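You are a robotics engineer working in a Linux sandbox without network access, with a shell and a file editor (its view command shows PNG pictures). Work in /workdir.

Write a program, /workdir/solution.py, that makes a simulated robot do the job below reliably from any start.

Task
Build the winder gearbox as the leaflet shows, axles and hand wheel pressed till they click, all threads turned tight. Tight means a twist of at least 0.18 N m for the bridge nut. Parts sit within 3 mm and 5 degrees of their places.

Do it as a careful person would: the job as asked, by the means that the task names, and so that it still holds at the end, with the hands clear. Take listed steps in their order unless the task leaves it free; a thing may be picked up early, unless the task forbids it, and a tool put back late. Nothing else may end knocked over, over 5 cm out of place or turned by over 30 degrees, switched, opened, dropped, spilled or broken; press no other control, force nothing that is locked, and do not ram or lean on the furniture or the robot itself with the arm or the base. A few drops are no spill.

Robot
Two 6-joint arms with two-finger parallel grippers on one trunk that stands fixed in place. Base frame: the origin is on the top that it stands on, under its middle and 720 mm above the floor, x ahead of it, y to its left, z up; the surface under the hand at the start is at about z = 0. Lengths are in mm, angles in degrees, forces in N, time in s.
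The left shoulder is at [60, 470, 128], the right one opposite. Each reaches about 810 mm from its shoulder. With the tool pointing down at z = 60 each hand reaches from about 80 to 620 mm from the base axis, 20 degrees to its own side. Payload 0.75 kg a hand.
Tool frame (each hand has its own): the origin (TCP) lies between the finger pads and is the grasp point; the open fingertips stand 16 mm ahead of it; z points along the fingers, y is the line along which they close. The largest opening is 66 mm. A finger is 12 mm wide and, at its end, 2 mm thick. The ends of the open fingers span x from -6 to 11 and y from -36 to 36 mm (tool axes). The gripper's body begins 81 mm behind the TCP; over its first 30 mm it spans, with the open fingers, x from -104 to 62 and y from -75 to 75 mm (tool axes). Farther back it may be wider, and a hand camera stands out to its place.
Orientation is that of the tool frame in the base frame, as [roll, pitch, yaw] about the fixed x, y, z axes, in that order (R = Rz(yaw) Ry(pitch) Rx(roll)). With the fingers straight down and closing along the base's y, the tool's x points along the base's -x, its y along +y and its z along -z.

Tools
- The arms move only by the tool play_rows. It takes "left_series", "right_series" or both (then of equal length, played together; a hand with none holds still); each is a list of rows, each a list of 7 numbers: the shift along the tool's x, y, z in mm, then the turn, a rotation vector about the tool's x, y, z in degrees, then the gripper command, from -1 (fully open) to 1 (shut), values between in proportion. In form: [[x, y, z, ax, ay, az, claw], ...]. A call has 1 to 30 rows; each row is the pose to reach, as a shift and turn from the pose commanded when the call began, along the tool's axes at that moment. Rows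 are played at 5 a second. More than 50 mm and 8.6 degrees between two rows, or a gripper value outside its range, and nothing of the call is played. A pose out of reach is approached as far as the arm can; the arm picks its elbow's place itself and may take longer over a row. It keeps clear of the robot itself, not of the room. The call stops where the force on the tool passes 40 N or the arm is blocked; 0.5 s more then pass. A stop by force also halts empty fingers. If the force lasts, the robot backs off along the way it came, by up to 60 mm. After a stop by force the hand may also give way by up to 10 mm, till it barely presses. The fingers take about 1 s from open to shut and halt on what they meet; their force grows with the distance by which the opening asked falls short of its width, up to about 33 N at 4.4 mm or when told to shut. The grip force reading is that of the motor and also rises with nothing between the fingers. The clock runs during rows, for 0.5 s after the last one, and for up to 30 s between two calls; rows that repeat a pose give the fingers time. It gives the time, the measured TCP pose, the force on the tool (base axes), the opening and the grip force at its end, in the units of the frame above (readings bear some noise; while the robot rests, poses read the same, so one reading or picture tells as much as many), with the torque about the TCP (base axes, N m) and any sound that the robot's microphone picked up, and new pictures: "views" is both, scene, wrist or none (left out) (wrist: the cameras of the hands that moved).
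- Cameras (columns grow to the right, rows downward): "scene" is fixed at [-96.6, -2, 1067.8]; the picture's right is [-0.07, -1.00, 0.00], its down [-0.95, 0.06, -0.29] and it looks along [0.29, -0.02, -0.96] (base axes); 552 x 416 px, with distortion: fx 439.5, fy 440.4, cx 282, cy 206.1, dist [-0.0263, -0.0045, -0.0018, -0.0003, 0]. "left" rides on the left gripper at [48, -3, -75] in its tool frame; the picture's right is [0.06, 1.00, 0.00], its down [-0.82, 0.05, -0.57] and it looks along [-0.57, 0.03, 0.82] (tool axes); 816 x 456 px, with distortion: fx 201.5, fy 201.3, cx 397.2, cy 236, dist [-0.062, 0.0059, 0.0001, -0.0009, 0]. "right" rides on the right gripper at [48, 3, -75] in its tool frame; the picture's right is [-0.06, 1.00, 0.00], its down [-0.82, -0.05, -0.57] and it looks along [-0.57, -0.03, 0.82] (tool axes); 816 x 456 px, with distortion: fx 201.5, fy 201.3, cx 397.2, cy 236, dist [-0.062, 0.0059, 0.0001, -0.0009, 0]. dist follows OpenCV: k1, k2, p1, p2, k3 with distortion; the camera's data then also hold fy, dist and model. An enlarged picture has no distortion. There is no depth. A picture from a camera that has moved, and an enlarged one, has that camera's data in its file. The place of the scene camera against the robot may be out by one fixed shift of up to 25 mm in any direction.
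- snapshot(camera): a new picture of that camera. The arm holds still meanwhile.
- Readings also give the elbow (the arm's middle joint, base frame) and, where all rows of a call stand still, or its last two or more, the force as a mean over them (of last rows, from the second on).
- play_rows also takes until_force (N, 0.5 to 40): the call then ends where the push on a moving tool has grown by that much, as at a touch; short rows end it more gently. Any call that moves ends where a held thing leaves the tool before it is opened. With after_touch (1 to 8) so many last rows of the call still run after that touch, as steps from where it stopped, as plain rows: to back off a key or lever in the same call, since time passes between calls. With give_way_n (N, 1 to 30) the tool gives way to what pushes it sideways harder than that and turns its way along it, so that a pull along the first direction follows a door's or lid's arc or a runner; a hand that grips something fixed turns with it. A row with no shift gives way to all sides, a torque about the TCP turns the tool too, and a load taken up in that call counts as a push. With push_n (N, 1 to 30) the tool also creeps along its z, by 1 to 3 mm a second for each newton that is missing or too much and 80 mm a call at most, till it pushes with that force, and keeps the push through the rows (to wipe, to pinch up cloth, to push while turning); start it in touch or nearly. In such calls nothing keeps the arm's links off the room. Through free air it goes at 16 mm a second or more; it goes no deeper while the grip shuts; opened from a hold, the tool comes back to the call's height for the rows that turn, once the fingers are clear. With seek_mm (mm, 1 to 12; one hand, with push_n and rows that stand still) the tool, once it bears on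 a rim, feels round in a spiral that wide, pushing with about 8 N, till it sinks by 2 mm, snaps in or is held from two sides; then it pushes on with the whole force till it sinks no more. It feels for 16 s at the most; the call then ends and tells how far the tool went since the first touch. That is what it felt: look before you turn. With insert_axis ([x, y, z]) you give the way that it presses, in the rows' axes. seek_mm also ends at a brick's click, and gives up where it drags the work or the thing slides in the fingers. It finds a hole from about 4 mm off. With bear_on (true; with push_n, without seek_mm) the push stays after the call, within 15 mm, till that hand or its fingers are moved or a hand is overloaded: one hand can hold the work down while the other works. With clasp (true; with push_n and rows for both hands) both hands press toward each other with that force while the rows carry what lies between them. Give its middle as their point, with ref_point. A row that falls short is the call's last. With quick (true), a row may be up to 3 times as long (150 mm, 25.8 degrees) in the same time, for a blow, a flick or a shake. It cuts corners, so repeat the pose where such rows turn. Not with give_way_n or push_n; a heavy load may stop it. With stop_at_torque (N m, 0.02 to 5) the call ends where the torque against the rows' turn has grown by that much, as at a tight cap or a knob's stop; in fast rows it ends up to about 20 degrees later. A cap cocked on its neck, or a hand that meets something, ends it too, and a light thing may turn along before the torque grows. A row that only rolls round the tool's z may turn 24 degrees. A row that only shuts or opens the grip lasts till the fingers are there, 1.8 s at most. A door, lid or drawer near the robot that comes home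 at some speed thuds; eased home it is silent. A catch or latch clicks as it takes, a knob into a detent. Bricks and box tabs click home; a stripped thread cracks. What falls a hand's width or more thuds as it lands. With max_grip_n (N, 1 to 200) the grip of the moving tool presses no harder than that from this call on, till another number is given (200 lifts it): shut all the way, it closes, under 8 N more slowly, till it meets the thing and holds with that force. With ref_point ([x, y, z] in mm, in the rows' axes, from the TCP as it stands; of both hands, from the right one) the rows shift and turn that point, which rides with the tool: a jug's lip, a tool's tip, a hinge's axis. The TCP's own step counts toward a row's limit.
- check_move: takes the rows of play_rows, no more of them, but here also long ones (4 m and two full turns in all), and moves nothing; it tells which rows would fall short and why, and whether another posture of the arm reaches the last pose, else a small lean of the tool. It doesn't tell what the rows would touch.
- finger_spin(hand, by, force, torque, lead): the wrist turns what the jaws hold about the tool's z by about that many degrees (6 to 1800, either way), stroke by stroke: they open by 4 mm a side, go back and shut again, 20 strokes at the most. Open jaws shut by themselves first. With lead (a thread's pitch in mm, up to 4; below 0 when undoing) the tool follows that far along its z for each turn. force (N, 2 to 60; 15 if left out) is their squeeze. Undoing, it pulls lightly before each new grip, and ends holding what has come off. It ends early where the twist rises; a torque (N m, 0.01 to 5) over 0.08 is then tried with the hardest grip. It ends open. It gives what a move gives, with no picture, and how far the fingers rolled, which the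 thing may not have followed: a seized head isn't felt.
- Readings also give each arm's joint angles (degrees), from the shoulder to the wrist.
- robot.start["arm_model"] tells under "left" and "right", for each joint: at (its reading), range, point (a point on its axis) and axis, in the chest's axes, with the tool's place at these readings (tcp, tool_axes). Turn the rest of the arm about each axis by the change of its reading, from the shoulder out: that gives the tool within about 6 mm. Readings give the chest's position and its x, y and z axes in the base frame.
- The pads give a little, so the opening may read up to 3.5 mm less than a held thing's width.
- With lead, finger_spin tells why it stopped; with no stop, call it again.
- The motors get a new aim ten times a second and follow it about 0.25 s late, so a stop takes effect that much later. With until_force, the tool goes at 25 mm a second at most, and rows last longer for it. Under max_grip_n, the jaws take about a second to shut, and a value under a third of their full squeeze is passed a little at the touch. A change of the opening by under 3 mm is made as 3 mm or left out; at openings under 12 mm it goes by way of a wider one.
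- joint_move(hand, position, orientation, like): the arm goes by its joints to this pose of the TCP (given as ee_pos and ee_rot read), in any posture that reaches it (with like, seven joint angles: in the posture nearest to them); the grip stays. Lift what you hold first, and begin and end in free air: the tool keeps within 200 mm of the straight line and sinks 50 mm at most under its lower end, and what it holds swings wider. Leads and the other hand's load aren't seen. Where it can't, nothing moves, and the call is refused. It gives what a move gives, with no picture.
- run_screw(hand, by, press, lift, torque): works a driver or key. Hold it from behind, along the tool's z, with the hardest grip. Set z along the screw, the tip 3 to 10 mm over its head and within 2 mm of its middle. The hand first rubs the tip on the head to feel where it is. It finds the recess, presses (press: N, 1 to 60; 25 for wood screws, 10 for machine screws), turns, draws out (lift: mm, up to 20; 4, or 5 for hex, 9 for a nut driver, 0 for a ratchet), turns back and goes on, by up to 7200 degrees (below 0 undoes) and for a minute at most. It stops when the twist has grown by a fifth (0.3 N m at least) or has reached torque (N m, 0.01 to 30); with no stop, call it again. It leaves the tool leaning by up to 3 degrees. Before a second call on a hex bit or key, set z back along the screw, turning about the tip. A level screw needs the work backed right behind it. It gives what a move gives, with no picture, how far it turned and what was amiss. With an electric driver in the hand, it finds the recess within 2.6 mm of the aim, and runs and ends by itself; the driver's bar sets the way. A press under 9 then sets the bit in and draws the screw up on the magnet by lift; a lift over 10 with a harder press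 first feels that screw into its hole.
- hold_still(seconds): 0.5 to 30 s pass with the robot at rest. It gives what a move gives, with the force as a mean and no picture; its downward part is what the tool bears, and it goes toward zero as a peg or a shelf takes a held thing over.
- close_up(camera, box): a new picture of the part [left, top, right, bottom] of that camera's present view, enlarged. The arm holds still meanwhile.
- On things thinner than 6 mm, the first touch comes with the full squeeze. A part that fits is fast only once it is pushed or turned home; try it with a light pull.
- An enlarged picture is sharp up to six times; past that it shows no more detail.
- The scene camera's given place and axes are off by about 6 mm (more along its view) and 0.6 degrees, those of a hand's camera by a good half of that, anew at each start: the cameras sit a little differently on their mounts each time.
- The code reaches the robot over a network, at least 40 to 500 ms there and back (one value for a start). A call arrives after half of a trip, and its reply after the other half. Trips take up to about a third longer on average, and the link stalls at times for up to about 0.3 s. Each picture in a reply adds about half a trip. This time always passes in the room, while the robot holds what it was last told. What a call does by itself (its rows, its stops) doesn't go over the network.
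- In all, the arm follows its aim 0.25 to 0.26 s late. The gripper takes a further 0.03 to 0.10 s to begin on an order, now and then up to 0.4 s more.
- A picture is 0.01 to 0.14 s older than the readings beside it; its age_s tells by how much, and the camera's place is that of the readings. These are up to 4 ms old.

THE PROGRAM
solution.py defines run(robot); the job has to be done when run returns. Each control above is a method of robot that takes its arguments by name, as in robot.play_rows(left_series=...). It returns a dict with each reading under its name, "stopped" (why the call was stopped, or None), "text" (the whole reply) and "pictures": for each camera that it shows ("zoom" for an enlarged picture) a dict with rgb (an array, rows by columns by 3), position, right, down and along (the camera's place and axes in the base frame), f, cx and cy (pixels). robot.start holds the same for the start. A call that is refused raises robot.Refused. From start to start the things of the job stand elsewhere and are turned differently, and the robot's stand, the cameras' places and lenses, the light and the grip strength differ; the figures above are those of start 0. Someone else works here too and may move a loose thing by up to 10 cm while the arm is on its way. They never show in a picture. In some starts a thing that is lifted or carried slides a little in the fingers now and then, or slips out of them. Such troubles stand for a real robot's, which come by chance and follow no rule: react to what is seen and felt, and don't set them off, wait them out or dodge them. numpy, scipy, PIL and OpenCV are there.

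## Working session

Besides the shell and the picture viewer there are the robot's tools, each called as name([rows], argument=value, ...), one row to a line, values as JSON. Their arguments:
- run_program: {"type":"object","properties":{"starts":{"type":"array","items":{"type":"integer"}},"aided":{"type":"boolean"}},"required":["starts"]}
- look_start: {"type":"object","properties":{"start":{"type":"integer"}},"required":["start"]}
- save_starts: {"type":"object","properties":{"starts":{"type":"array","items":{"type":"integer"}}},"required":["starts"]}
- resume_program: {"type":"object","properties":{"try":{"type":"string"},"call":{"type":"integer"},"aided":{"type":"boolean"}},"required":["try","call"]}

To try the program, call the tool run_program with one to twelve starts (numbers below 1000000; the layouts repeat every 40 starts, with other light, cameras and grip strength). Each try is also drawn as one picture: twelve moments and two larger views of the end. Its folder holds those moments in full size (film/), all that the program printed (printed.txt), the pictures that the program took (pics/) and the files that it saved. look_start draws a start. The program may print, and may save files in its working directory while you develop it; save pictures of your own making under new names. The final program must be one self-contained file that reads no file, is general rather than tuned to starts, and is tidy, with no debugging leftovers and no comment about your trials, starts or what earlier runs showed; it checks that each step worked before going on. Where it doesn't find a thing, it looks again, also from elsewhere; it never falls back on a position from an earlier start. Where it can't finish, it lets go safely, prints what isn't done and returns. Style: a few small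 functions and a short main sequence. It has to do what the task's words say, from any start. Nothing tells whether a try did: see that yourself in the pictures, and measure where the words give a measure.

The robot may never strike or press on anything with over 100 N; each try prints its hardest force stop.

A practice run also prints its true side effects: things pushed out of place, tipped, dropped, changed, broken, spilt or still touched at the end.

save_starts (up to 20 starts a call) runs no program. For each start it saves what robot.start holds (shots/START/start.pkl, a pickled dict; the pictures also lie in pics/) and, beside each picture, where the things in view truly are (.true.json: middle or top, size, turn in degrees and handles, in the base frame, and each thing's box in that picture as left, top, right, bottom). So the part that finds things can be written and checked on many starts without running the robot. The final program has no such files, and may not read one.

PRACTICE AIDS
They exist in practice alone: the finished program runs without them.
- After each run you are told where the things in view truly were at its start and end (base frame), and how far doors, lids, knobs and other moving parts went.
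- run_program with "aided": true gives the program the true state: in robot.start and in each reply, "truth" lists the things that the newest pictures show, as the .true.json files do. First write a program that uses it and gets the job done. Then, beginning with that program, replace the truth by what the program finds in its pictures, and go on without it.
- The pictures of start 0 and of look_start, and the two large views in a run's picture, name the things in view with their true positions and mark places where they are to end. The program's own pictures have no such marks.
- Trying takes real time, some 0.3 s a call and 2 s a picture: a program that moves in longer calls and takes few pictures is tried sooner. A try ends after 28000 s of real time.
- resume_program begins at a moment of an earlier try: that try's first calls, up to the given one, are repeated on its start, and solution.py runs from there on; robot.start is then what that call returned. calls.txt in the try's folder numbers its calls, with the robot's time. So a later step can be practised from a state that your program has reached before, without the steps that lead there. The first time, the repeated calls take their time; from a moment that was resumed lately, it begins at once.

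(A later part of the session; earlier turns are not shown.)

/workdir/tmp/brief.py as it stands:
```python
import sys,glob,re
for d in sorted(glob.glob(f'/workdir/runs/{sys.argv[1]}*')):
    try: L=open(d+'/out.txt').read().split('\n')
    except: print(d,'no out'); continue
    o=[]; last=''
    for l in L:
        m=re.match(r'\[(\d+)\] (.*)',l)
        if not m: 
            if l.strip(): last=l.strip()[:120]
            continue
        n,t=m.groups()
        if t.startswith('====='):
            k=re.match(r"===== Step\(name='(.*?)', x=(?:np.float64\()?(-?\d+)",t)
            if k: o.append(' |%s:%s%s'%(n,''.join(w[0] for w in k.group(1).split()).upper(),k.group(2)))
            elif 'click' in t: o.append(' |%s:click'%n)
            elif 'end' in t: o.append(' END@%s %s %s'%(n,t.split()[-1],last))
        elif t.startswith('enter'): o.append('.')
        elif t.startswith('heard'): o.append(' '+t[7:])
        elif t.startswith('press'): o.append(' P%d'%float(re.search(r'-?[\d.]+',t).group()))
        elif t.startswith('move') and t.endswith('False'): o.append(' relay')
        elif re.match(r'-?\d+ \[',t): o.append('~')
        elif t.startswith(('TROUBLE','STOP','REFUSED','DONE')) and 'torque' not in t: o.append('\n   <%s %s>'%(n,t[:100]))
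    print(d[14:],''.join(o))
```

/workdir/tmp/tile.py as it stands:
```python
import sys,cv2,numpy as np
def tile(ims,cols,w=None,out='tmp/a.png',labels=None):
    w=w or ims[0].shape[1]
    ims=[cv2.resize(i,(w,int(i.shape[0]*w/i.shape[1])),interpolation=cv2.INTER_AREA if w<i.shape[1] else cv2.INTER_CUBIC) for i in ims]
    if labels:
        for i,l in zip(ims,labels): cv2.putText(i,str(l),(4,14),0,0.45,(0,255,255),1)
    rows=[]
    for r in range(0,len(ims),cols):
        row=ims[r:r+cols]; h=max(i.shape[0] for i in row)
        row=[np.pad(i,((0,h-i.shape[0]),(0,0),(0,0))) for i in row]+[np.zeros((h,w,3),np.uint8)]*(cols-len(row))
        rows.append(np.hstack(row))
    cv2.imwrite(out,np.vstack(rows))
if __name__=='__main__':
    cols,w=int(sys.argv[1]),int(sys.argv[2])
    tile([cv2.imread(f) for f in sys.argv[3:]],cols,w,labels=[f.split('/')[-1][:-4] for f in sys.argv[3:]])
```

View /workdir/runs/089_start12/film.png

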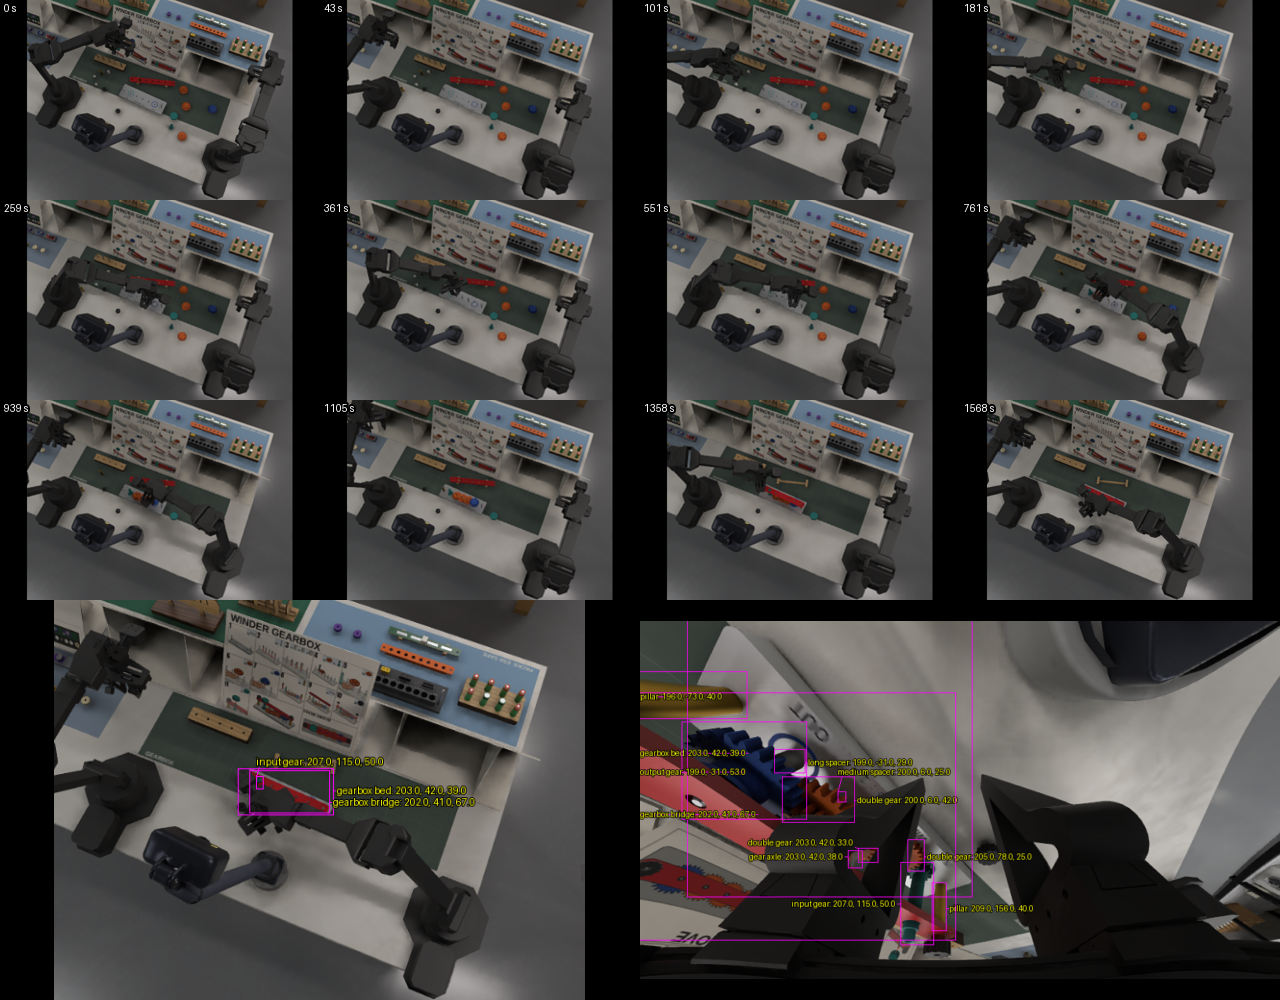

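run_program(starts=[40,41,42,43,44,45,46,47])

```text
start 40: the program ran to its end; ended at 1723 s after 990 calls; force stops 0; side effects: none; picture: runs/090_start40/film.png
truly, at the start (base frame, mm): gearbox bed middle [213.0, 36.0, 39.0], turned -102.0 degrees; short spacer middle [295.0, 310.0, 4.0], turned 98.0 degrees; medium spacer middle [299.0, 371.0, 9.0], turned 66.0 degrees; long spacer middle [132.0, 202.0, 13.0], turned 2.0 degrees; input gear middle [182.0, -403.0, 34.0], turned -75.0 degrees; double gear middle [333.0, -167.0, 9.0], turned -42.0 degrees; double gear middle [87.0, -269.0, 9.0], turned -8.0 degrees; double gear middle [109.0, -156.0, 9.0], turned 8.0 degrees; output gear middle [277.0, -267.0, 10.0], turned 142.0 degrees; pillar middle [207.0, 362.0, 24.0], turned 174.0 degrees; pillar middle [308.0, 187.0, 24.0], turned 51.0 degrees; gearbox bridge middle [350.0, 40.0, 15.0], turned -90.0 degrees; gear axle middle [355.0, 391.0, 38.0], turned -90.0 degrees; gear axle middle [355.0, 353.0, 38.0], turned -90.0 degrees; gear axle middle [355.0, 315.0, 38.0], turned -90.0 degrees; gear axle middle [355.0, 277.0, 38.0], turned -90.0 degrees
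truly, at the end (base frame, mm): gearbox bed middle [213.0, 36.0, 39.0], turned -102.0 degrees; short spacer middle [295.0, 310.0, 4.0], turned 98.0 degrees; medium spacer middle [299.0, 371.0, 9.0], turned 66.0 degrees; long spacer middle [132.0, 202.0, 13.0], turned 2.0 degrees; input gear middle [182.0, -403.0, 34.0], turned -75.0 degrees; double gear middle [333.0, -167.0, 9.0], turned -42.0 degrees; double gear middle [87.0, -269.0, 9.0], turned -8.0 degrees; double gear middle [109.0, -156.0, 9.0], turned 8.0 degrees; output gear middle [277.0, -267.0, 10.0], turned 142.0 degrees; pillar middle [207.0, 362.0, 24.0], turned 174.0 degrees; pillar middle [308.0, 187.0, 24.0], turned 51.0 degrees; gearbox bridge middle [350.0, 40.0, 15.0], turned -90.0 degrees; gear axle middle [352.0, 395.0, 38.0], turned -78.0 degrees; gear axle middle [358.0, 358.0, 56.0], turned -93.0 degrees; gear axle middle [213.0, 36.0, 38.0], turned 75.0 degrees; gear axle middle [205.0, 1.0, 38.0], turned 75.0 degrees
Setback: the axle does not go on
Setback: the axle does not go on
Setback: the axle does not go down
Setback: the axle does not go on
Setback: the axle does not go on
Setback: the axle does not go on
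Setback: the axle does not go on
Not done: fitting the axle, fitting the axle, fitting the short spacer, fitting the medium spacer, fitting the long spacer, fitting the input gear, fitting the double gear, fitting the double gear, fitting the double gear, fitting the output gear, fitting the pillar, fitting the pillar, fitting the bridge, fitting the nut, fitting the nut, fitting the hand wheel

start 41: the program ran to its end; ended at 1649 s after 831 calls; force stops 0; side effects: none; picture: runs/090_start41/film.png
truly, at the start (base frame, mm): gearbox bed middle [309.0, -27.0, 39.0], turned -91.0 degrees; short spacer middle [239.0, 295.0, 4.0], turned 74.0 degrees; medium spacer middle [159.0, 180.0, 9.0], turned -149.0 degrees; long spacer middle [214.0, 97.0, 13.0], turned 132.0 degrees; input gear middle [205.0, -313.0, 34.0], turned 73.0 degrees; double gear middle [277.0, -288.0, 9.0], turned -77.0 degrees; double gear middle [282.0, -402.0, 9.0], turned 165.0 degrees; double gear middle [137.0, -142.0, 9.0], turned -128.0 degrees; output gear middle [377.0, -245.0, 10.0], turned -63.0 degrees; pillar middle [230.0, -23.0, 24.0], turned -66.0 degrees; pillar middle [400.0, 410.0, 24.0], turned -168.0 degrees; gearbox bridge middle [400.0, -10.0, 15.0], turned -90.0 degrees; gear axle middle [350.0, 314.0, 38.0], turned -72.0 degrees; gear axle middle [361.0, 278.0, 38.0], turned -72.0 degrees; gear axle middle [373.0, 242.0, 38.0], turned -72.0 degrees; gear axle middle [385.0, 206.0, 38.0], turned -72.0 degrees
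truly, at the end (base frame, mm): gearbox bed middle [310.0, -27.0, 39.0], turned -91.0 degrees; short spacer middle [310.0, -27.0, 20.0], turned 29.0 degrees; medium spacer middle [310.0, -63.0, 25.0], turned -133.0 degrees; long spacer middle [308.0, -100.0, 29.0], turned 146.0 degrees; input gear middle [312.0, 46.0, 50.0], turned 94.0 degrees; double gear middle [310.0, -63.0, 42.0], turned -69.0 degrees; double gear middle [311.0, 9.0, 25.0], turned -124.0 degrees; double gear middle [310.0, -27.0, 33.0], turned -135.0 degrees; output gear middle [309.0, -100.0, 53.0], turned -57.0 degrees; pillar middle [312.0, 88.0, 40.0], turned -60.0 degrees; pillar middle [308.0, -142.0, 40.0], turned -81.0 degrees; gearbox bridge middle [310.0, -27.0, 67.0], turned -91.0 degrees; gear axle middle [309.0, -100.0, 38.0], turned -75.0 degrees; gear axle middle [309.0, -63.0, 38.0], turned -103.0 degrees; gear axle middle [310.0, -27.0, 38.0], turned -87.0 degrees; gear axle middle [311.0, 9.0, 38.0], turned -80.0 degrees
The gearbox is built.

start 42: the program ran to its end; ended at 1774 s after 803 calls; force stops 0; side effects: none; picture: runs/090_start42/film.png
truly, at the start (base frame, mm): gearbox bed middle [293.0, 2.0, 39.0], turned -88.0 degrees; short spacer middle [143.0, 88.0, 4.0], turned 172.0 degrees; medium spacer middle [337.0, 250.0, 9.0], turned -164.0 degrees; long spacer middle [358.0, 48.0, 13.0], turned -165.0 degrees; input gear middle [404.0, -299.0, 34.0], turned 55.0 degrees; double gear middle [305.0, -294.0, 9.0], turned 60.0 degrees; double gear middle [208.0, -198.0, 9.0], turned 175.0 degrees; double gear middle [208.0, -375.0, 9.0], turned 162.0 degrees; output gear middle [289.0, -212.0, 10.0], turned 176.0 degrees; pillar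 middle [322.0, 344.0, 24.0], turned 166.0 degrees; pillar middle [278.0, 315.0, 24.0], turned 29.0 degrees; gearbox bridge middle [400.0, -10.0, 15.0], turned -90.0 degrees; gear axle middle [402.0, 348.0, 38.0], turned -88.0 degrees; gear axle middle [403.0, 310.0, 38.0], turned -88.0 degrees; gear axle middle [404.0, 272.0, 38.0], turned -88.0 degrees; gear axle middle [405.0, 234.0, 38.0], turned -88.0 degrees
truly, at the end (base frame, mm): gearbox bed middle [292.0, 3.0, 39.0], turned -88.0 degrees; medium spacer middle [293.0, -34.0, 25.0], turned 150.0 degrees; long spacer middle [294.0, -70.0, 29.0], turned 179.0 degrees; input gear middle [290.0, 75.0, 50.0], turned 88.0 degrees; double gear middle [292.0, 3.0, 33.0], turned 98.0 degrees; double gear middle [291.0, 39.0, 25.0], turned -161.0 degrees; double gear middle [293.0, -34.0, 42.0], turned -77.0 degrees; output gear middle [294.0, -70.0, 53.0], turned -153.0 degrees; pillar middle [289.0, 118.0, 40.0], turned 134.0 degrees; pillar middle [296.0, -112.0, 40.0], turned 0.0 degrees; gearbox bridge middle [292.0, 2.0, 67.0], turned -88.0 degrees; gear axle middle [294.0, -70.0, 38.0], turned -105.0 degrees; gear axle middle [293.0, -34.0, 38.0], turned -104.0 degrees; gear axle middle [291.0, 39.0, 38.0], turned 17.0 degrees; gear axle middle [292.0, 3.0, 38.0], turned 88.0 degrees; bridge nut middle [288.0, 118.0, 77.0], turned -120.0 degrees
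The gearbox is built.

start 43: the program ran to its end; ended at 1888 s after 899 calls; force stops 0; side effects: none; picture: runs/090_start43/film.png
truly, at the start (base frame, mm): gearbox bed middle [180.0, -137.0, 39.0], turned 144.0 degrees; short spacer middle [313.0, 312.0, 4.0], turned -147.0 degrees; medium spacer middle [193.0, 166.0, 9.0], turned -38.0 degrees; long spacer middle [233.0, 15.0, 13.0], turned -120.0 degrees; input gear middle [354.0, -472.0, 34.0], turned -33.0 degrees; double gear middle [368.0, -315.0, 9.0], turned 83.0 degrees; double gear middle [200.0, -486.0, 9.0], turned -140.0 degrees; double gear middle [149.0, -316.0, 9.0], turned -169.0 degrees; output gear middle [371.0, -402.0, 10.0], turned -91.0 degrees; pillar middle [317.0, 351.0, 24.0], turned 94.0 degrees; pillar middle [189.0, 99.0, 24.0], turned 99.0 degrees; gearbox bridge middle [374.0, -104.0, 15.0], turned -100.0 degrees; gear axle middle [374.0, 219.0, 38.0], turned -84.0 degrees; gear axle middle [378.0, 181.0, 38.0], turned -84.0 degrees; gear axle middle [381.0, 143.0, 38.0], turned -84.0 degrees; gear axle middle [385.0, 105.0, 38.0], turned -84.0 degrees
truly, at the end (base frame, mm): gearbox bed middle [178.0, -138.0, 39.0], turned 145.0 degrees; short spacer middle [178.0, -138.0, 20.0], turned -73.0 degrees; medium spacer middle [148.0, -117.0, 25.0], turned 19.0 degrees; long spacer middle [119.0, -96.0, 29.0], turned 151.0 degrees; input gear middle [237.0, -180.0, 50.0], turned 86.0 degrees; double gear middle [208.0, -159.0, 25.0], turned 128.0 degrees; double gear middle [148.0, -118.0, 42.0], turned -24.0 degrees; double gear middle [178.0, -138.0, 33.0], turned -27.0 degrees; output gear middle [119.0, -96.0, 53.0], turned -56.0 degrees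; pillar middle [84.0, -72.0, 40.0], turned 88.0 degrees; pillar middle [272.0, -205.0, 40.0], turned 31.0 degrees; gearbox bridge middle [178.0, -139.0, 67.0], turned 145.0 degrees; gear axle middle [178.0, -138.0, 38.0], turned -113.0 degrees; gear axle middle [148.0, -117.0, 38.0], turned -94.0 degrees; gear axle middle [119.0, -96.0, 38.0], turned -161.0 degrees; gear axle middle [208.0, -159.0, 38.0], turned 180.0 degrees
The gearbox is built.

start 44: the program ran to its end; ended at 1781 s after 772 calls; force stops 0; side effects: none; picture: runs/090_start44/film.png
truly, at the start (base frame, mm): gearbox bed middle [264.0, -6.0, 39.0], turned 86.0 degrees; short spacer middle [219.0, 390.0, 4.0], turned 126.0 degrees; medium spacer middle [195.0, 299.0, 9.0], turned -91.0 degrees; long spacer middle [253.0, 303.0, 13.0], turned -174.0 degrees; input gear middle [341.0, -343.0, 34.0], turned 23.0 degrees; double gear middle [332.0, -265.0, 9.0], turned 64.0 degrees; double gear middle [240.0, -228.0, 9.0], turned -109.0 degrees; double gear middle [127.0, -81.0, 9.0], turned -150.0 degrees; output gear middle [236.0, -463.0, 10.0], turned 57.0 degrees; pillar middle [156.0, 328.0, 24.0], turned -70.0 degrees; pillar middle [134.0, 223.0, 24.0], turned 111.0 degrees; gearbox bridge middle [350.0, 40.0, 15.0], turned -90.0 degrees; gear axle middle [355.0, 391.0, 38.0], turned -90.0 degrees; gear axle middle [355.0, 353.0, 38.0], turned -90.0 degrees; gear axle middle [355.0, 315.0, 38.0], turned -90.0 degrees; gear axle middle [355.0, 277.0, 38.0], turned -90.0 degrees
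truly, at the end (base frame, mm): gearbox bed middle [262.0, -8.0, 39.0], turned 84.0 degrees; short spacer middle [262.0, -8.0, 20.0], turned -9.0 degrees; medium spacer middle [265.0, 29.0, 25.0], turned -137.0 degrees; long spacer middle [270.0, 65.0, 29.0], turned 153.0 degrees; input gear middle [255.0, -80.0, 50.0], turned -77.0 degrees; double gear middle [266.0, 29.0, 42.0], turned 34.0 degrees; double gear middle [262.0, -8.0, 33.0], turned -83.0 degrees; double gear middle [259.0, -44.0, 25.0], turned -150.0 degrees; output gear middle [269.0, 65.0, 53.0], turned 125.0 degrees; pillar middle [273.0, 107.0, 40.0], turned -94.0 degrees; pillar middle [251.0, -122.0, 40.0], turned 97.0 degrees; gearbox bridge middle [263.0, -7.0, 67.0], turned 84.0 degrees; gear axle middle [255.0, -80.0, 38.0], turned -121.0 degrees; gear axle middle [259.0, -44.0, 38.0], turned -116.0 degrees; gear axle middle [269.0, 65.0, 38.0], turned -3.0 degrees; gear axle middle [266.0, 29.0, 38.0], turned -2.0 degrees
The gearbox is built.

start 45: the program ran to its end; ended at 1988 s after 817 calls; force stops 0; side effects: none; picture: runs/090_start45/film.png
truly, at the start (base frame, mm): gearbox bed middle [277.0, 22.0, 39.0], turned -103.0 degrees; short spacer middle [372.0, 398.0, 4.0], turned 58.0 degrees; medium spacer middle [290.0, 392.0, 9.0], turned -62.0 degrees; long spacer middle [310.0, 257.0, 13.0], turned -161.0 degrees; input gear middle [253.0, -178.0, 34.0], turned 6.0 degrees; double gear middle [355.0, -214.0, 9.0], turned -35.0 degrees; double gear middle [182.0, -398.0, 9.0], turned 114.0 degrees; double gear middle [335.0, -438.0, 9.0], turned 144.0 degrees; output gear middle [374.0, -327.0, 10.0], turned -57.0 degrees; pillar middle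 [257.0, 298.0, 24.0], turned -141.0 degrees; pillar middle [164.0, 362.0, 24.0], turned -23.0 degrees; gearbox bridge middle [389.0, 11.0, 15.0], turned -93.0 degrees; gear axle middle [397.0, 348.0, 38.0], turned -88.0 degrees; gear axle middle [399.0, 310.0, 38.0], turned -88.0 degrees; gear axle middle [400.0, 272.0, 38.0], turned -88.0 degrees; gear axle middle [402.0, 234.0, 38.0], turned -88.0 degrees
truly, at the end (base frame, mm): gearbox bed middle [276.0, 18.0, 39.0], turned -103.0 degrees; short spacer middle [277.0, 18.0, 20.0], turned 28.0 degrees; medium spacer middle [268.0, -18.0, 25.0], turned -152.0 degrees; long spacer middle [259.0, -53.0, 29.0], turned 153.0 degrees; input gear middle [293.0, 89.0, 50.0], turned 35.0 degrees; double gear middle [285.0, 54.0, 25.0], turned -6.0 degrees; double gear middle [268.0, -17.0, 42.0], turned 176.0 degrees; double gear middle [276.0, 18.0, 33.0], turned -152.0 degrees; output gear middle [260.0, -53.0, 53.0], turned -63.0 degrees; pillar middle [250.0, -94.0, 40.0], turned -163.0 degrees; pillar middle [303.0, 130.0, 40.0], turned -54.0 degrees; gearbox bridge middle [276.0, 19.0, 67.0], turned -104.0 degrees; gear axle middle [285.0, 54.0, 38.0], turned 77.0 degrees; gear axle middle [276.0, 18.0, 38.0], turned 73.0 degrees; gear axle middle [268.0, -17.0, 38.0], turned 2.0 degrees; bridge nut middle [303.0, 130.0, 77.0], turned 4.0 degrees
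The gearbox is built.

start 46: the program ran to its end; ended at 1529 s after 712 calls; force stops 0; side effects: none; picture: runs/090_start46/film.png
truly, at the start (base frame, mm): gearbox bed middle [182.0, 44.0, 39.0], turned 90.0 degrees; short spacer middle [254.0, 415.0, 4.0], turned -62.0 degrees; medium spacer middle [161.0, 308.0, 9.0], turned -86.0 degrees; long spacer middle [261.0, 325.0, 13.0], turned 12.0 degrees; input gear middle [272.0, -405.0, 34.0], turned 12.0 degrees; double gear middle [345.0, -153.0, 9.0], turned -33.0 degrees; double gear middle [199.0, -393.0, 9.0], turned 89.0 degrees; double gear middle [247.0, -231.0, 9.0], turned -128.0 degrees; output gear middle [116.0, -307.0, 10.0], turned -83.0 degrees; pillar middle [329.0, 504.0, 24.0], turned 179.0 degrees; pillar middle [94.0, 250.0, 24.0], turned -64.0 degrees; gearbox bridge middle [350.0, 40.0, 15.0], turned -90.0 degrees; gear axle middle [277.0, 276.0, 38.0], turned -91.0 degrees; gear axle middle [276.0, 238.0, 38.0], turned -91.0 degrees; gear axle middle [276.0, 200.0, 38.0], turned -91.0 degrees; gear axle middle [275.0, 162.0, 38.0], turned -91.0 degrees
truly, at the end (base frame, mm): gearbox bed middle [183.0, 45.0, 39.0], turned 89.0 degrees; short spacer middle [183.0, 45.0, 20.0], turned -138.0 degrees; medium spacer middle [183.0, 81.0, 25.0], turned -117.0 degrees; long spacer middle [184.0, 118.0, 29.0], turned -33.0 degrees; input gear middle [182.0, -28.0, 50.0], turned 79.0 degrees; double gear middle [183.0, 45.0, 33.0], turned -108.0 degrees; double gear middle [183.0, 81.0, 42.0], turned -23.0 degrees; double gear middle [182.0, 8.0, 25.0], turned -85.0 degrees; output gear middle [184.0, 118.0, 53.0], turned 41.0 degrees; pillar middle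 [185.0, 160.0, 40.0], turned 33.0 degrees; pillar middle [182.0, -70.0, 40.0], turned -65.0 degrees; gearbox bridge middle [183.0, 45.0, 67.0], turned 89.0 degrees; gear axle middle [184.0, 118.0, 38.0], turned -136.0 degrees; gear axle middle [183.0, 81.0, 38.0], turned -134.0 degrees; gear axle middle [183.0, 45.0, 38.0], turned -122.0 degrees; gear axle middle [182.0, 8.0, 38.0], turned -124.0 degrees
The gearbox is built.

start 47: the program ran to its end; ended at 1850 s after 764 calls; force stops 0; side effects: none; picture: runs/090_start47/film.png
truly, at the start (base frame, mm): gearbox bed middle [312.0, -100.0, 39.0], turned -96.0 degrees; short spacer middle [185.0, 21.0, 4.0], turned 139.0 degrees; medium spacer middle [119.0, -95.0, 9.0], turned -4.0 degrees; long spacer middle [233.0, -70.0, 13.0], turned 125.0 degrees; input gear middle [253.0, -291.0, 34.0], turned 61.0 degrees; double gear middle [351.0, -373.0, 9.0], turned -53.0 degrees; double gear middle [163.0, -314.0, 9.0], turned -68.0 degrees; double gear middle [193.0, -406.0, 9.0], turned 10.0 degrees; output gear middle [109.0, -174.0, 10.0], turned -35.0 degrees; pillar middle [296.0, 338.0, 24.0], turned 126.0 degrees; pillar middle [238.0, 10.0, 24.0], turned -55.0 degrees; gearbox bridge middle [403.0, -128.0, 15.0], turned -88.0 degrees; gear axle middle [399.0, 258.0, 38.0], turned -98.0 degrees; gear axle middle [394.0, 220.0, 38.0], turned -98.0 degrees; gear axle middle [389.0, 183.0, 38.0], turned -98.0 degrees; gear axle middle [383.0, 145.0, 38.0], turned -98.0 degrees
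truly, at the end (base frame, mm): gearbox bed middle [312.0, -100.0, 39.0], turned -96.0 degrees; long spacer middle [305.0, -173.0, 29.0], turned 140.0 degrees; input gear middle [319.0, -27.0, 50.0], turned 74.0 degrees; double gear middle [312.0, -100.0, 33.0], turned -31.0 degrees; double gear middle [316.0, -64.0, 25.0], turned -45.0 degrees; double gear middle [309.0, -136.0, 42.0], turned 37.0 degrees; output gear middle [305.0, -173.0, 53.0], turned -57.0 degrees; pillar middle [323.0, 15.0, 40.0], turned 80.0 degrees; pillar middle [302.0, -215.0, 40.0], turned -61.0 degrees; gearbox bridge middle [312.0, -100.0, 67.0], turned -96.0 degrees; gear axle middle [312.0, -100.0, 38.0], turned -110.0 degrees; gear axle middle [316.0, -64.0, 38.0], turned -102.0 degrees; gear axle middle [319.0, -27.0, 38.0], turned -118.0 degrees; gear axle middle [309.0, -136.0, 38.0], turned -110.0 degrees; gear axle middle [305.0, -172.0, 38.0], turned -114.0 degrees; bridge nut middle [323.0, 15.0, 77.0], turned 107.0 degrees
The gearbox is built.
```

```bash
cd /workdir && python3 tmp/brief.py 090 | cut -c1-260 | head -120
```

```text
090_start40  |73:A72..........
   <163 TROUBLE the axle does not go on> |177:A72..........
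   <265 TROUBLE the axle does not go on> |279:A72.........
   <347 TROUBLE the axle does not go down> |361:A72......... snap |454:A36.. snap |489:A0.. snap |531:A-36..........
   <618 TROUBLE the axle does not go on> |632:A-36..........
   <739 TROUBLE the axle does not go on> |753:A-36..........
   <862 TROUBLE the axle does not go on> |876:A-36..........
   <977 TROUBLE the axle does not go on>
   <990 TROUBLE undone ['fitting the axle', 'fitting the axle']> END@990 1723.00 
090_start41  |85:A72 relay.. snap |133:A36. snap |155:A0. snap |178:A-36. snap |202:A-72. snap |227:SS0. |246:MS36 relay. pop |284:click P36 snap |296:LS72 pop. |315:click P72 snap |326:IG-72.. |364:DG-36. pop |391:click P-36 snap |404:DG0. |425:DG36 pop. |444
   <831 DONE> END@831 1649.10 
090_start42  |71:A72. snap |95:A36. snap |121:A0.. snap |154:A-36. snap |185:A-72. snap |208:SS0 pop. |227:click P0 snap |239:MS36. pop |260:click P36 snap |272:LS72 relay pop. |314:click P72 snap |326:IG-72. |348:DG-36. pop |368:click P-36 snap |382:DG0 pop. 
   <803 DONE> END@803 1773.80 
090_start43  |87:A-72....... snap |179:A-36 relay.. snap |231:A0. snap |257:A36. snap |282:A72. snap |305:SS0 relay pop. |343:click P0 snap |355:MS36 relay pop. |396:click P36 snap |405:LS72. |425:IG-72. |446:DG-36 pop. |465:click P-36 snap |476:DG0 pop. |497:
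   <899 DONE> END@899 1887.50 
090_start44  |71:A-72. snap |96:A-36. snap |120:A0. snap |146:A36. snap |168:A72. snap |191:SS0 pop. |211:click P0 snap |224:MS36. pop |246:click P36 snap |259:LS72. |280:IG-72. |302:DG-36 pop. |321:click P-36 snap |331:DG0 pop. |350:click P0 snap |361:DG36 po
   <772 DONE> END@772 1781.30 
090_start45  |71:A72. snap |97:A36. snap |120:A0. snap |149:A-36. snap |177:A-72. snap |201:SS0 pop. |224:click P0 snap |237:MS36 pop. |259:click P36 snap |271:LS72. pop |295:click P72 snap |312:IG-72 relay. |354:DG-36. |377:DG0 pop. |399:click P0 snap |411:DG
   <817 DONE> END@817 1987.50 
090_start46  |73:A-72. snap |96:A-36. snap |118:A0. snap |144:A36. snap |169:A72. snap |192:SS0. |211:MS36. pop |232:click P36 snap |242:LS72 pop. |263:click P72 snap |272:IG-72. |296:DG-36 pop. |315:click P-36 snap |325:DG0. |344:DG36 pop. |365:click P36 snap
   <712 DONE> END@712 1528.40 
090_start47  |83:A72 relay.. snap |128:A36 relay.. snap |176:A0.. snap |210:A-36. snap |236:A-72. snap |260:SS0 pop. |283:click P0 snap |298:MS36 pop. |319:click P36 snap |330:LS72 pop. |350:click P72 snap |362:IG-72. |384:DG-36 pop. |403:click P-36 snap |415:
   <764 DONE> END@764 1849.80 
```

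```bash
cd /workdir && grep -v "fit \|  bed " runs/090_start40/out.txt | cut -c1-170 | sed -n 1,170p
```

```text
[5] rings [-72.7, 72.7]
[8] rings [-72.7, 72.7]
[10] rings [72.7, -72.7]
[13] rings [-72.7]
[15] rings [72.7, -72.7]
[18] rings [-72.7, 72.7]
[24] rings [-72.7, 72.7]
[26] rings [72.7]
[29] rings [-72.7, 72.7]
[31] rings [-72.7, 72.7]
[34] rings [-72.7, 72.7]
[34] calibrated [0.98 0.98 0.94 0.9  0.96 0.98 0.96 0.98 0.91 0.98] [0.06 0.   0.02 1.44 3.26 0.11] [-1.05 -0.16 -0.53  3.47  1.98 -2.  ] [ 207.9    38.94    0.     -0.  
[59] bed there 0.87
[59] found rack 0.48 [343.6  321.29   0.  ] 90.60
[59] found bridge 0.57 [345.58  43.34  12.  ] -89.60
[59] found double gear 0.41 [ 329.45 -163.81    0.  ] 3.75
[59] found double gear 0.39 [  84.16 -266.51    0.  ] 7.50
[59] found double gear 0.38 [ 105.16 -154.01    0.  ] 22.50
[59] found output gear 0.50 [ 272.55 -265.11    0.  ] 7.50
[59] found hand wheel 0.60 [ 292.09 -439.5     0.  ] 0.00
[59] found input gear 0.40 [ 179.31 -401.51    0.  ] 15.00
[59] found pillar 0.51 [199.35 366.1    0.  ] 0.00
[59] found pillar 0.47 [301.28 192.24   0.  ] 0.00
[59] found nut 0.59 [225.8  236.46   0.  ] 22.50
[59] found nut 0.51 [249.13 402.03   0.  ] 7.50
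[59] found long spacer 0.60 [126.64 204.31   0.  ] 0.00
[65] confirm [126.21 204.16   0.54]
[65] found medium spacer 0.62 [287.21 376.04   0.  ] 0.00
[69] confirm [288.49 375.25   0.41]
[69] found short spacer 0.68 [287.35 314.46   0.  ] 0.00
[73] confirm [286.2  313.91   0.57]
[73] ===== Step(name='axle', x=72.7, z=6.0, entry=16.0) t 191.20
[73] move axle [344.4  245.29   6.  ] 2.83 left (-8, 45, 210) True
[75] unhindered 6 0
[80] gripped 4.50 [-0.8   0.52 26.55]
[82] ===== held t 208.40
[86] held 0.34 0.28 [ 0.05 -2.98  0.01] [ 0.05 -0.09  0.68]
[87]   centre [ 0.59 -1.86]
[88]   centre [0.76 0.04]
[89]   centre [0.79 0.18]
[90]   centre [0.73 0.29]
[91]   centre [0.77 0.37]
[92]   centre [0.77 0.35]
[93] enter [-1.61  0.34  9.48  0.5  -0.22] F [-3.4, 12.0, 4.7] w 4.50
[94] coax [-1.97  0.15  9.45  0.43 -0.01] F [0.2, 0.4, 6.8] w 4.50
[96] held 0.22 0.27 [ 0.07  0.01 -0.01] [-2.93  0.19 -0.98]
[97]   centre [-1.39  1.43]
[98]   centre [ 0.63 -0.58]
[99]   centre [ 0.7 -0.4]
[100]   centre [ 0.64 -0.29]
[101] enter [ 0.04  1.17  9.85  1.28 -1.01] F [-4.2, 13.2, 5.5] w 4.50
[102] coax [-0.15  1.11  9.84  1.28 -1.01] F [0.4, -2.1, 9.6] w 4.50
[103] coax [-0.22  1.18  9.84  1.35 -0.94] F [1.3, -1.8, 9.0] w 4.50
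[105] coax [-0.43  1.22  9.54  1.35 -0.94] F [2.8, -6.2, 11.3] w 4.50
[106] coax [-0.32  1.15  9.54  1.35 -0.94] F [-1.6, 2.8, 8.3] w 4.50
[108] held 0.41 0.29 [-0.03 -5.94 -0.  ] [-2.23 -0.03 -0.96]
[109]   centre [-0.16 -3.36]
[110]   centre [0.06 0.76]
[111]   centre [ 0.1  -0.46]
[112] enter [-0.2   0.04  9.62  0.38  0.21] F [-2.2, 4.9, 6.9] w 4.50
[113] coax [-0.33 -0.03  9.63  0.47  0.43] F [-2.6, 9.5, 4.0] w 4.50
[114] coax [-0.49 -0.11  9.57  0.77  0.72] F [2.0, -2.9, 9.6] w 4.50
[116] coax [0.3  0.57 9.51 0.91 0.59] F [3.3, -4.8, 13.8] w 4.50
[117] coax [-0.1   0.4   9.52  1.02  0.94] F [0.2, 4.3, 7.9] w 4.50
[119] held 0.41 0.37 [-0.03 -0.01 -0.  ] [ 0.01 -0.   -0.99]
[120]   centre [0.31 1.59]
[121]   centre [-0.1  -0.23]
[122] enter [-1.2   1.21 10.46  0.83 -0.57] F [-3.8, 10.1, 5.2] w 4.50
[123] coax [-1.81  1.15 10.6   1.35 -0.06] F [3.8, -6.7, 11.0] w 4.50
[125] held 0.45 0.40 [ 0.05 -0.05  0.04] [0.1  0.02 0.05]
[126]   centre [ 0.04 -0.44]
[127] enter [ 0.52  0.91 10.65  0.15 -0.08] F [-1.4, 6.0, 6.5] w 4.50
[128] coax [ 0.02  0.85 10.66  0.46  0.5 ] F [2.6, -5.6, 10.9] w 4.50
[129] coax [ 0.13  0.79 10.75  0.5   0.93] F [-2.9, 8.4, 6.8] w 4.50
[131] coax [ 0.98  1.51 10.61  0.71  0.73] F [0.7, -0.9, 10.1] w 4.50
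[133] held 0.41 0.42 [-0.04 -0.06 -0.01] [0.05 0.04 0.02]
[134]   centre [ 0.85 -1.5 ]
[135]   centre [ 0.64 -0.51]
[136]   centre [ 0.55 -0.49]
[137]   centre [ 0.56 -0.21]
[138] enter [-2.59  0.25 10.45  0.35  0.43] F [-3.7, 10.5, 6.0] w 4.50
[140] held 0.38 0.38 [-0.01 -0.02  0.  ] [ 0.51 -0.01  0.01]
[141]   centre [-0.04 -0.05]
[142] enter [ 0.57 -0.84 10.39  0.8   0.23] F [-4.0, 10.7, 8.1] w 4.50
[143] coax [ 0.35 -1.01 10.41  1.04  0.73] F [0.5, 0.4, 9.5] w 4.50
[144] coax [ 0.64 -1.03 10.6   1.07  1.16] F [-3.4, 8.8, 5.5] w 4.50
[146] coax [ 0.69 -0.91 10.43  1.16  1.23] F [1.1, -5.8, 11.4] w 4.50
[147] coax [ 0.65 -1.11 10.47  1.47  1.67] F [2.6, -2.8, 11.0] w 4.50
[149] held 0.36 0.40 [-0.01  0.02  0.  ] [-0.05 -0.03 -1.01]
[150]   centre [-0.24 -1.25]
[151]   centre [1.19 0.17]
[152]   centre [0.06 0.35]
[153] enter [-3.21  1.86 11.52  0.24  0.34] F [-1.6, 3.7, 6.2] w 4.50
[155] held 0.46 0.43 [0.02 0.02 0.03] [-0.13  0.03 -0.04]
[156]   centre [ 1.15 -2.97]
[157]   centre [-0.4   0.41]
[158] enter [ 1.18 -3.09 11.24 -0.33  0.73] F [-4.0, 9.4, 7.6] w 4.50
[160] held 0.45 0.44 [0.06 0.1  0.03] [-0.23 -0.01 -0.08]
[161]   centre [-0.91  1.44]
[162]   centre [ 0.62 -0.09]
[163] enter [-3.93  3.24 11.37  0.89  0.09] F [-1.5, 4.5, 7.8] w 4.50
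[163] SLIP? the axle does not go on 4.50
[163] TROUBLE the axle does not go on
[177] bed there 0.78
[177] ===== Step(name='axle', x=72.7, z=6.0, entry=16.0) t 368.10
[177] ===== held t 368.10
[182] held 0.45 0.45 [0.12 0.01 0.06] [-0.05 -0.02 -0.01]
[183]   centre [-0.3  -0.74]
[184]   centre [1.09 0.58]
[185]   centre [1.22 0.91]
[186]   centre [1.17 0.83]
[187]   centre [1.13 0.74]
[188]   centre [ 0.43 -0.04]
[189] enter [-1.23  0.35 11.2   0.38  0.69] F [-4.4, 12.0, 7.3] w 4.50
[190] coax [-1.7   0.11 11.17  0.41  1.12] F [2.8, -3.6, 12.5] w 4.80
[191] coax [-1.71  0.1  11.28  0.57  1.55] F [0.5, -0.7, 10.8] w 4.80
[193] coax [-1.24 -0.55 11.27  0.43  1.4 ] F [2.6, -5.6, 11.4] w 4.50
[194] coax [-1.43 -0.69 11.24  0.34  1.83] F [-0.5, 2.5, 7.9] w 4.50
[196] held 0.42 0.43 [-0.03 -0.02 -0.03] [ 0.51 -0.1   0.01]
[197]   centre [ 0.94 -0.53]
[198]   centre [-0.17 -0.38]
[199] enter [-0.26 -0.29 11.23 -0.21 -0.07] F [-2.2, 7.1, 9.3] w 4.50
[200] coax [-0.53 -0.36 11.19 -0.26  0.28] F [4.2, -4.7, 11.3] w 4.50
[201] coax [-0.35 -0.29 11.08 -0.22  0.71] F [-4.1, 9.7, 6.8] w 4.50
[203] coax [-0.75 -0.72 11.08 -0.22  0.71] F [1.8, -3.5, 11.4] w 4.50
[204] coax [-1.01 -0.91 11.13 -0.39  1.2 ] F [-3.1, 7.2, 7.6] w 4.50
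[206] held 0.41 0.40 [0.06 0.06 0.03] [-0.25 -0.01 -0.09]
[207]   centre [-1.06 -1.97]
[208]   centre [1.28 1.08]
[209]   centre [-0.91 -1.16]
[210]   centre [ 0.14 -1.  ]
[211]   centre [ 0.19 -0.89]
[212]   centre [ 0.17 -0.78]
[213] enter [-0.6  -1.27 11.35  0.37  0.61] F [-2.2, 9.6, 6.7] w 4.50
[214] coax [-0.72 -1.49 11.23  0.34  0.96] F [-2.9, 9.5, 4.7] w 4.50
[215] coax [-0.94 -1.53 11.31  0.35  1.24] F [3.6, -5.7, 9.6] w 4.50
[217] coax [-0.07 -1.01 11.24  0.41  1.04] F [2.5, -5.1, 11.9] w 4.50
[218] coax [-0.11 -1.19 11.31  0.34  1.25] F [3.2, -6.3, 10.0] w 4.50
[220] held 0.44 0.47 [0.09 0.03 0.04] [-0.1  -0.02 -0.03]
[221]   centre [-0.49  0.07]
[222] enter [-2.65 -0.86 11.19  0.06  0.19] F [-1.2, 2.8, 7.9] w 4.50
[224] held 0.44 0.43 [ 0.02 -0.03  0.  ] [ 0.55 -0.05  0.03]
[225]   centre [ 1.69 -0.05]
[226]   centre [0.37 0.12]
[227] enter [-1.17  0.84 11.17  0.04  0.19] F [-3.3, 8.0, 6.9] w 4.50
[228] coax [-1.38  0.59 11.04 -0.01  0.54] F [-3.4, 9.8, 6.5] w 4.50
[229] coax [-1.52  0.53 11.1  -0.12  0.96] F [1.2, -1.6, 10.3] w 4.50
[231] coax [-1.08  1.17 10.99 -0.13  0.96] F [3.3, -8.2, 12.5] w 4.50
[232] coax [-1.34  0.97 10.95 -0.29  1.46] F [0.3, 1.5, 7.1] w 4.50
[234] held 0.49 0.49 [0.02 0.05 0.01] [-0.28  0.   -0.09]
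[235]   centre [ 0.05 -2.14]
[236]   centre [-0.24  0.98]
[237]   centre [-0.24  0.75]
[238]   centre [-0.24  0.75]
[239]   centre [-0.29  0.66]
[240] enter [-2.08 -1.68 11.06 -0.15  0.58] F [-2.1, 5.6, 8.2] w 4.50
[242] held 0.47 0.48 [0.06 0.04 0.03] [-0.14 -0.05 -0.04]
[243]   centre [ 0.   -0.11]
[244] enter [ 0.75 -1.25 10.94  0.65 -0.15] F [-0.4, 3.2, 7.6] w 4.50
[245] coax [ 0.55 -1.42 10.9   0.54  0.27] F [-2.4, 7.8, 7.0] w 4.50
[246] coax [ 0.4  -1.56 10.86  0.49  0.63] F [0.9, 0.6, 11.0] w 4.50
[248] coax [ 0.93 -1.56 10.48  0.49  0.49] F [1.1, -2.2, 10.4] w 4.50
[250] held 0.39 0.40 [0.05 0.07 0.03] [ 0.31 -0.02 -0.05]
[251]   centre [ 0.25 -0.54]
[252] enter [-3.67  1.44 10.94  0.38  0.48] F [-2.2, 4.1, 4.5] w 4.50
[254] held 0.49 0.51 [0.03 0.04 0.01] [-0.22  0.01 -0.06]
[255]   centre [ 0.22 -2.14]
[256]   centre [ 0.06 -1.24]
[257]   centre [ 0.15 -1.08]
[258]   centre [ 0.23 -0.53]
```

```bash
cd /workdir && python3 tmp/tile.py 3 620 runs/090_start40/m086_held.jpg runs/090_start40/m096_held.jpg runs/090_start40/m108_held.jpg runs/090_start40/m125_held.jpg runs/090_start40/m155_held.jpg runs/090_start40/m155_see_bed.jpg; for s in 40 41 42 43 44 45 46 47; do echo $s $(awk '/short spacer.*=====|===== Step\(name=.short/{exit} /\] held /{printf "%s ", $3}' runs/090_start$s/out.txt | cut -c1-150); done
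```

```text
40 0.34 0.22 0.41 0.41 0.45 0.41 0.38 0.36 0.46 0.45 0.45 0.42 0.41 0.44 0.44 0.49 0.47 0.39 0.49 0.39 0.47 0.42 0.47 0.44 0.48 0.47 0.37 0.40 0.42 0.48
41 0.58 0.41 0.67 0.57 0.63 0.58
42 0.63 0.59 0.45 0.37 0.60 0.56
43 0.41 0.15 0.63 0.67 0.60 0.55 0.28 0.65 0.46 0.65 0.62 0.63
44 0.65 0.73 0.66 0.67 0.59
45 0.70 0.55 0.45 0.41 0.54
46 0.45 0.57 0.64 0.52 0.59
47 0.61 0.56 0.62 0.65 0.53 0.58 0.62 0.58
```

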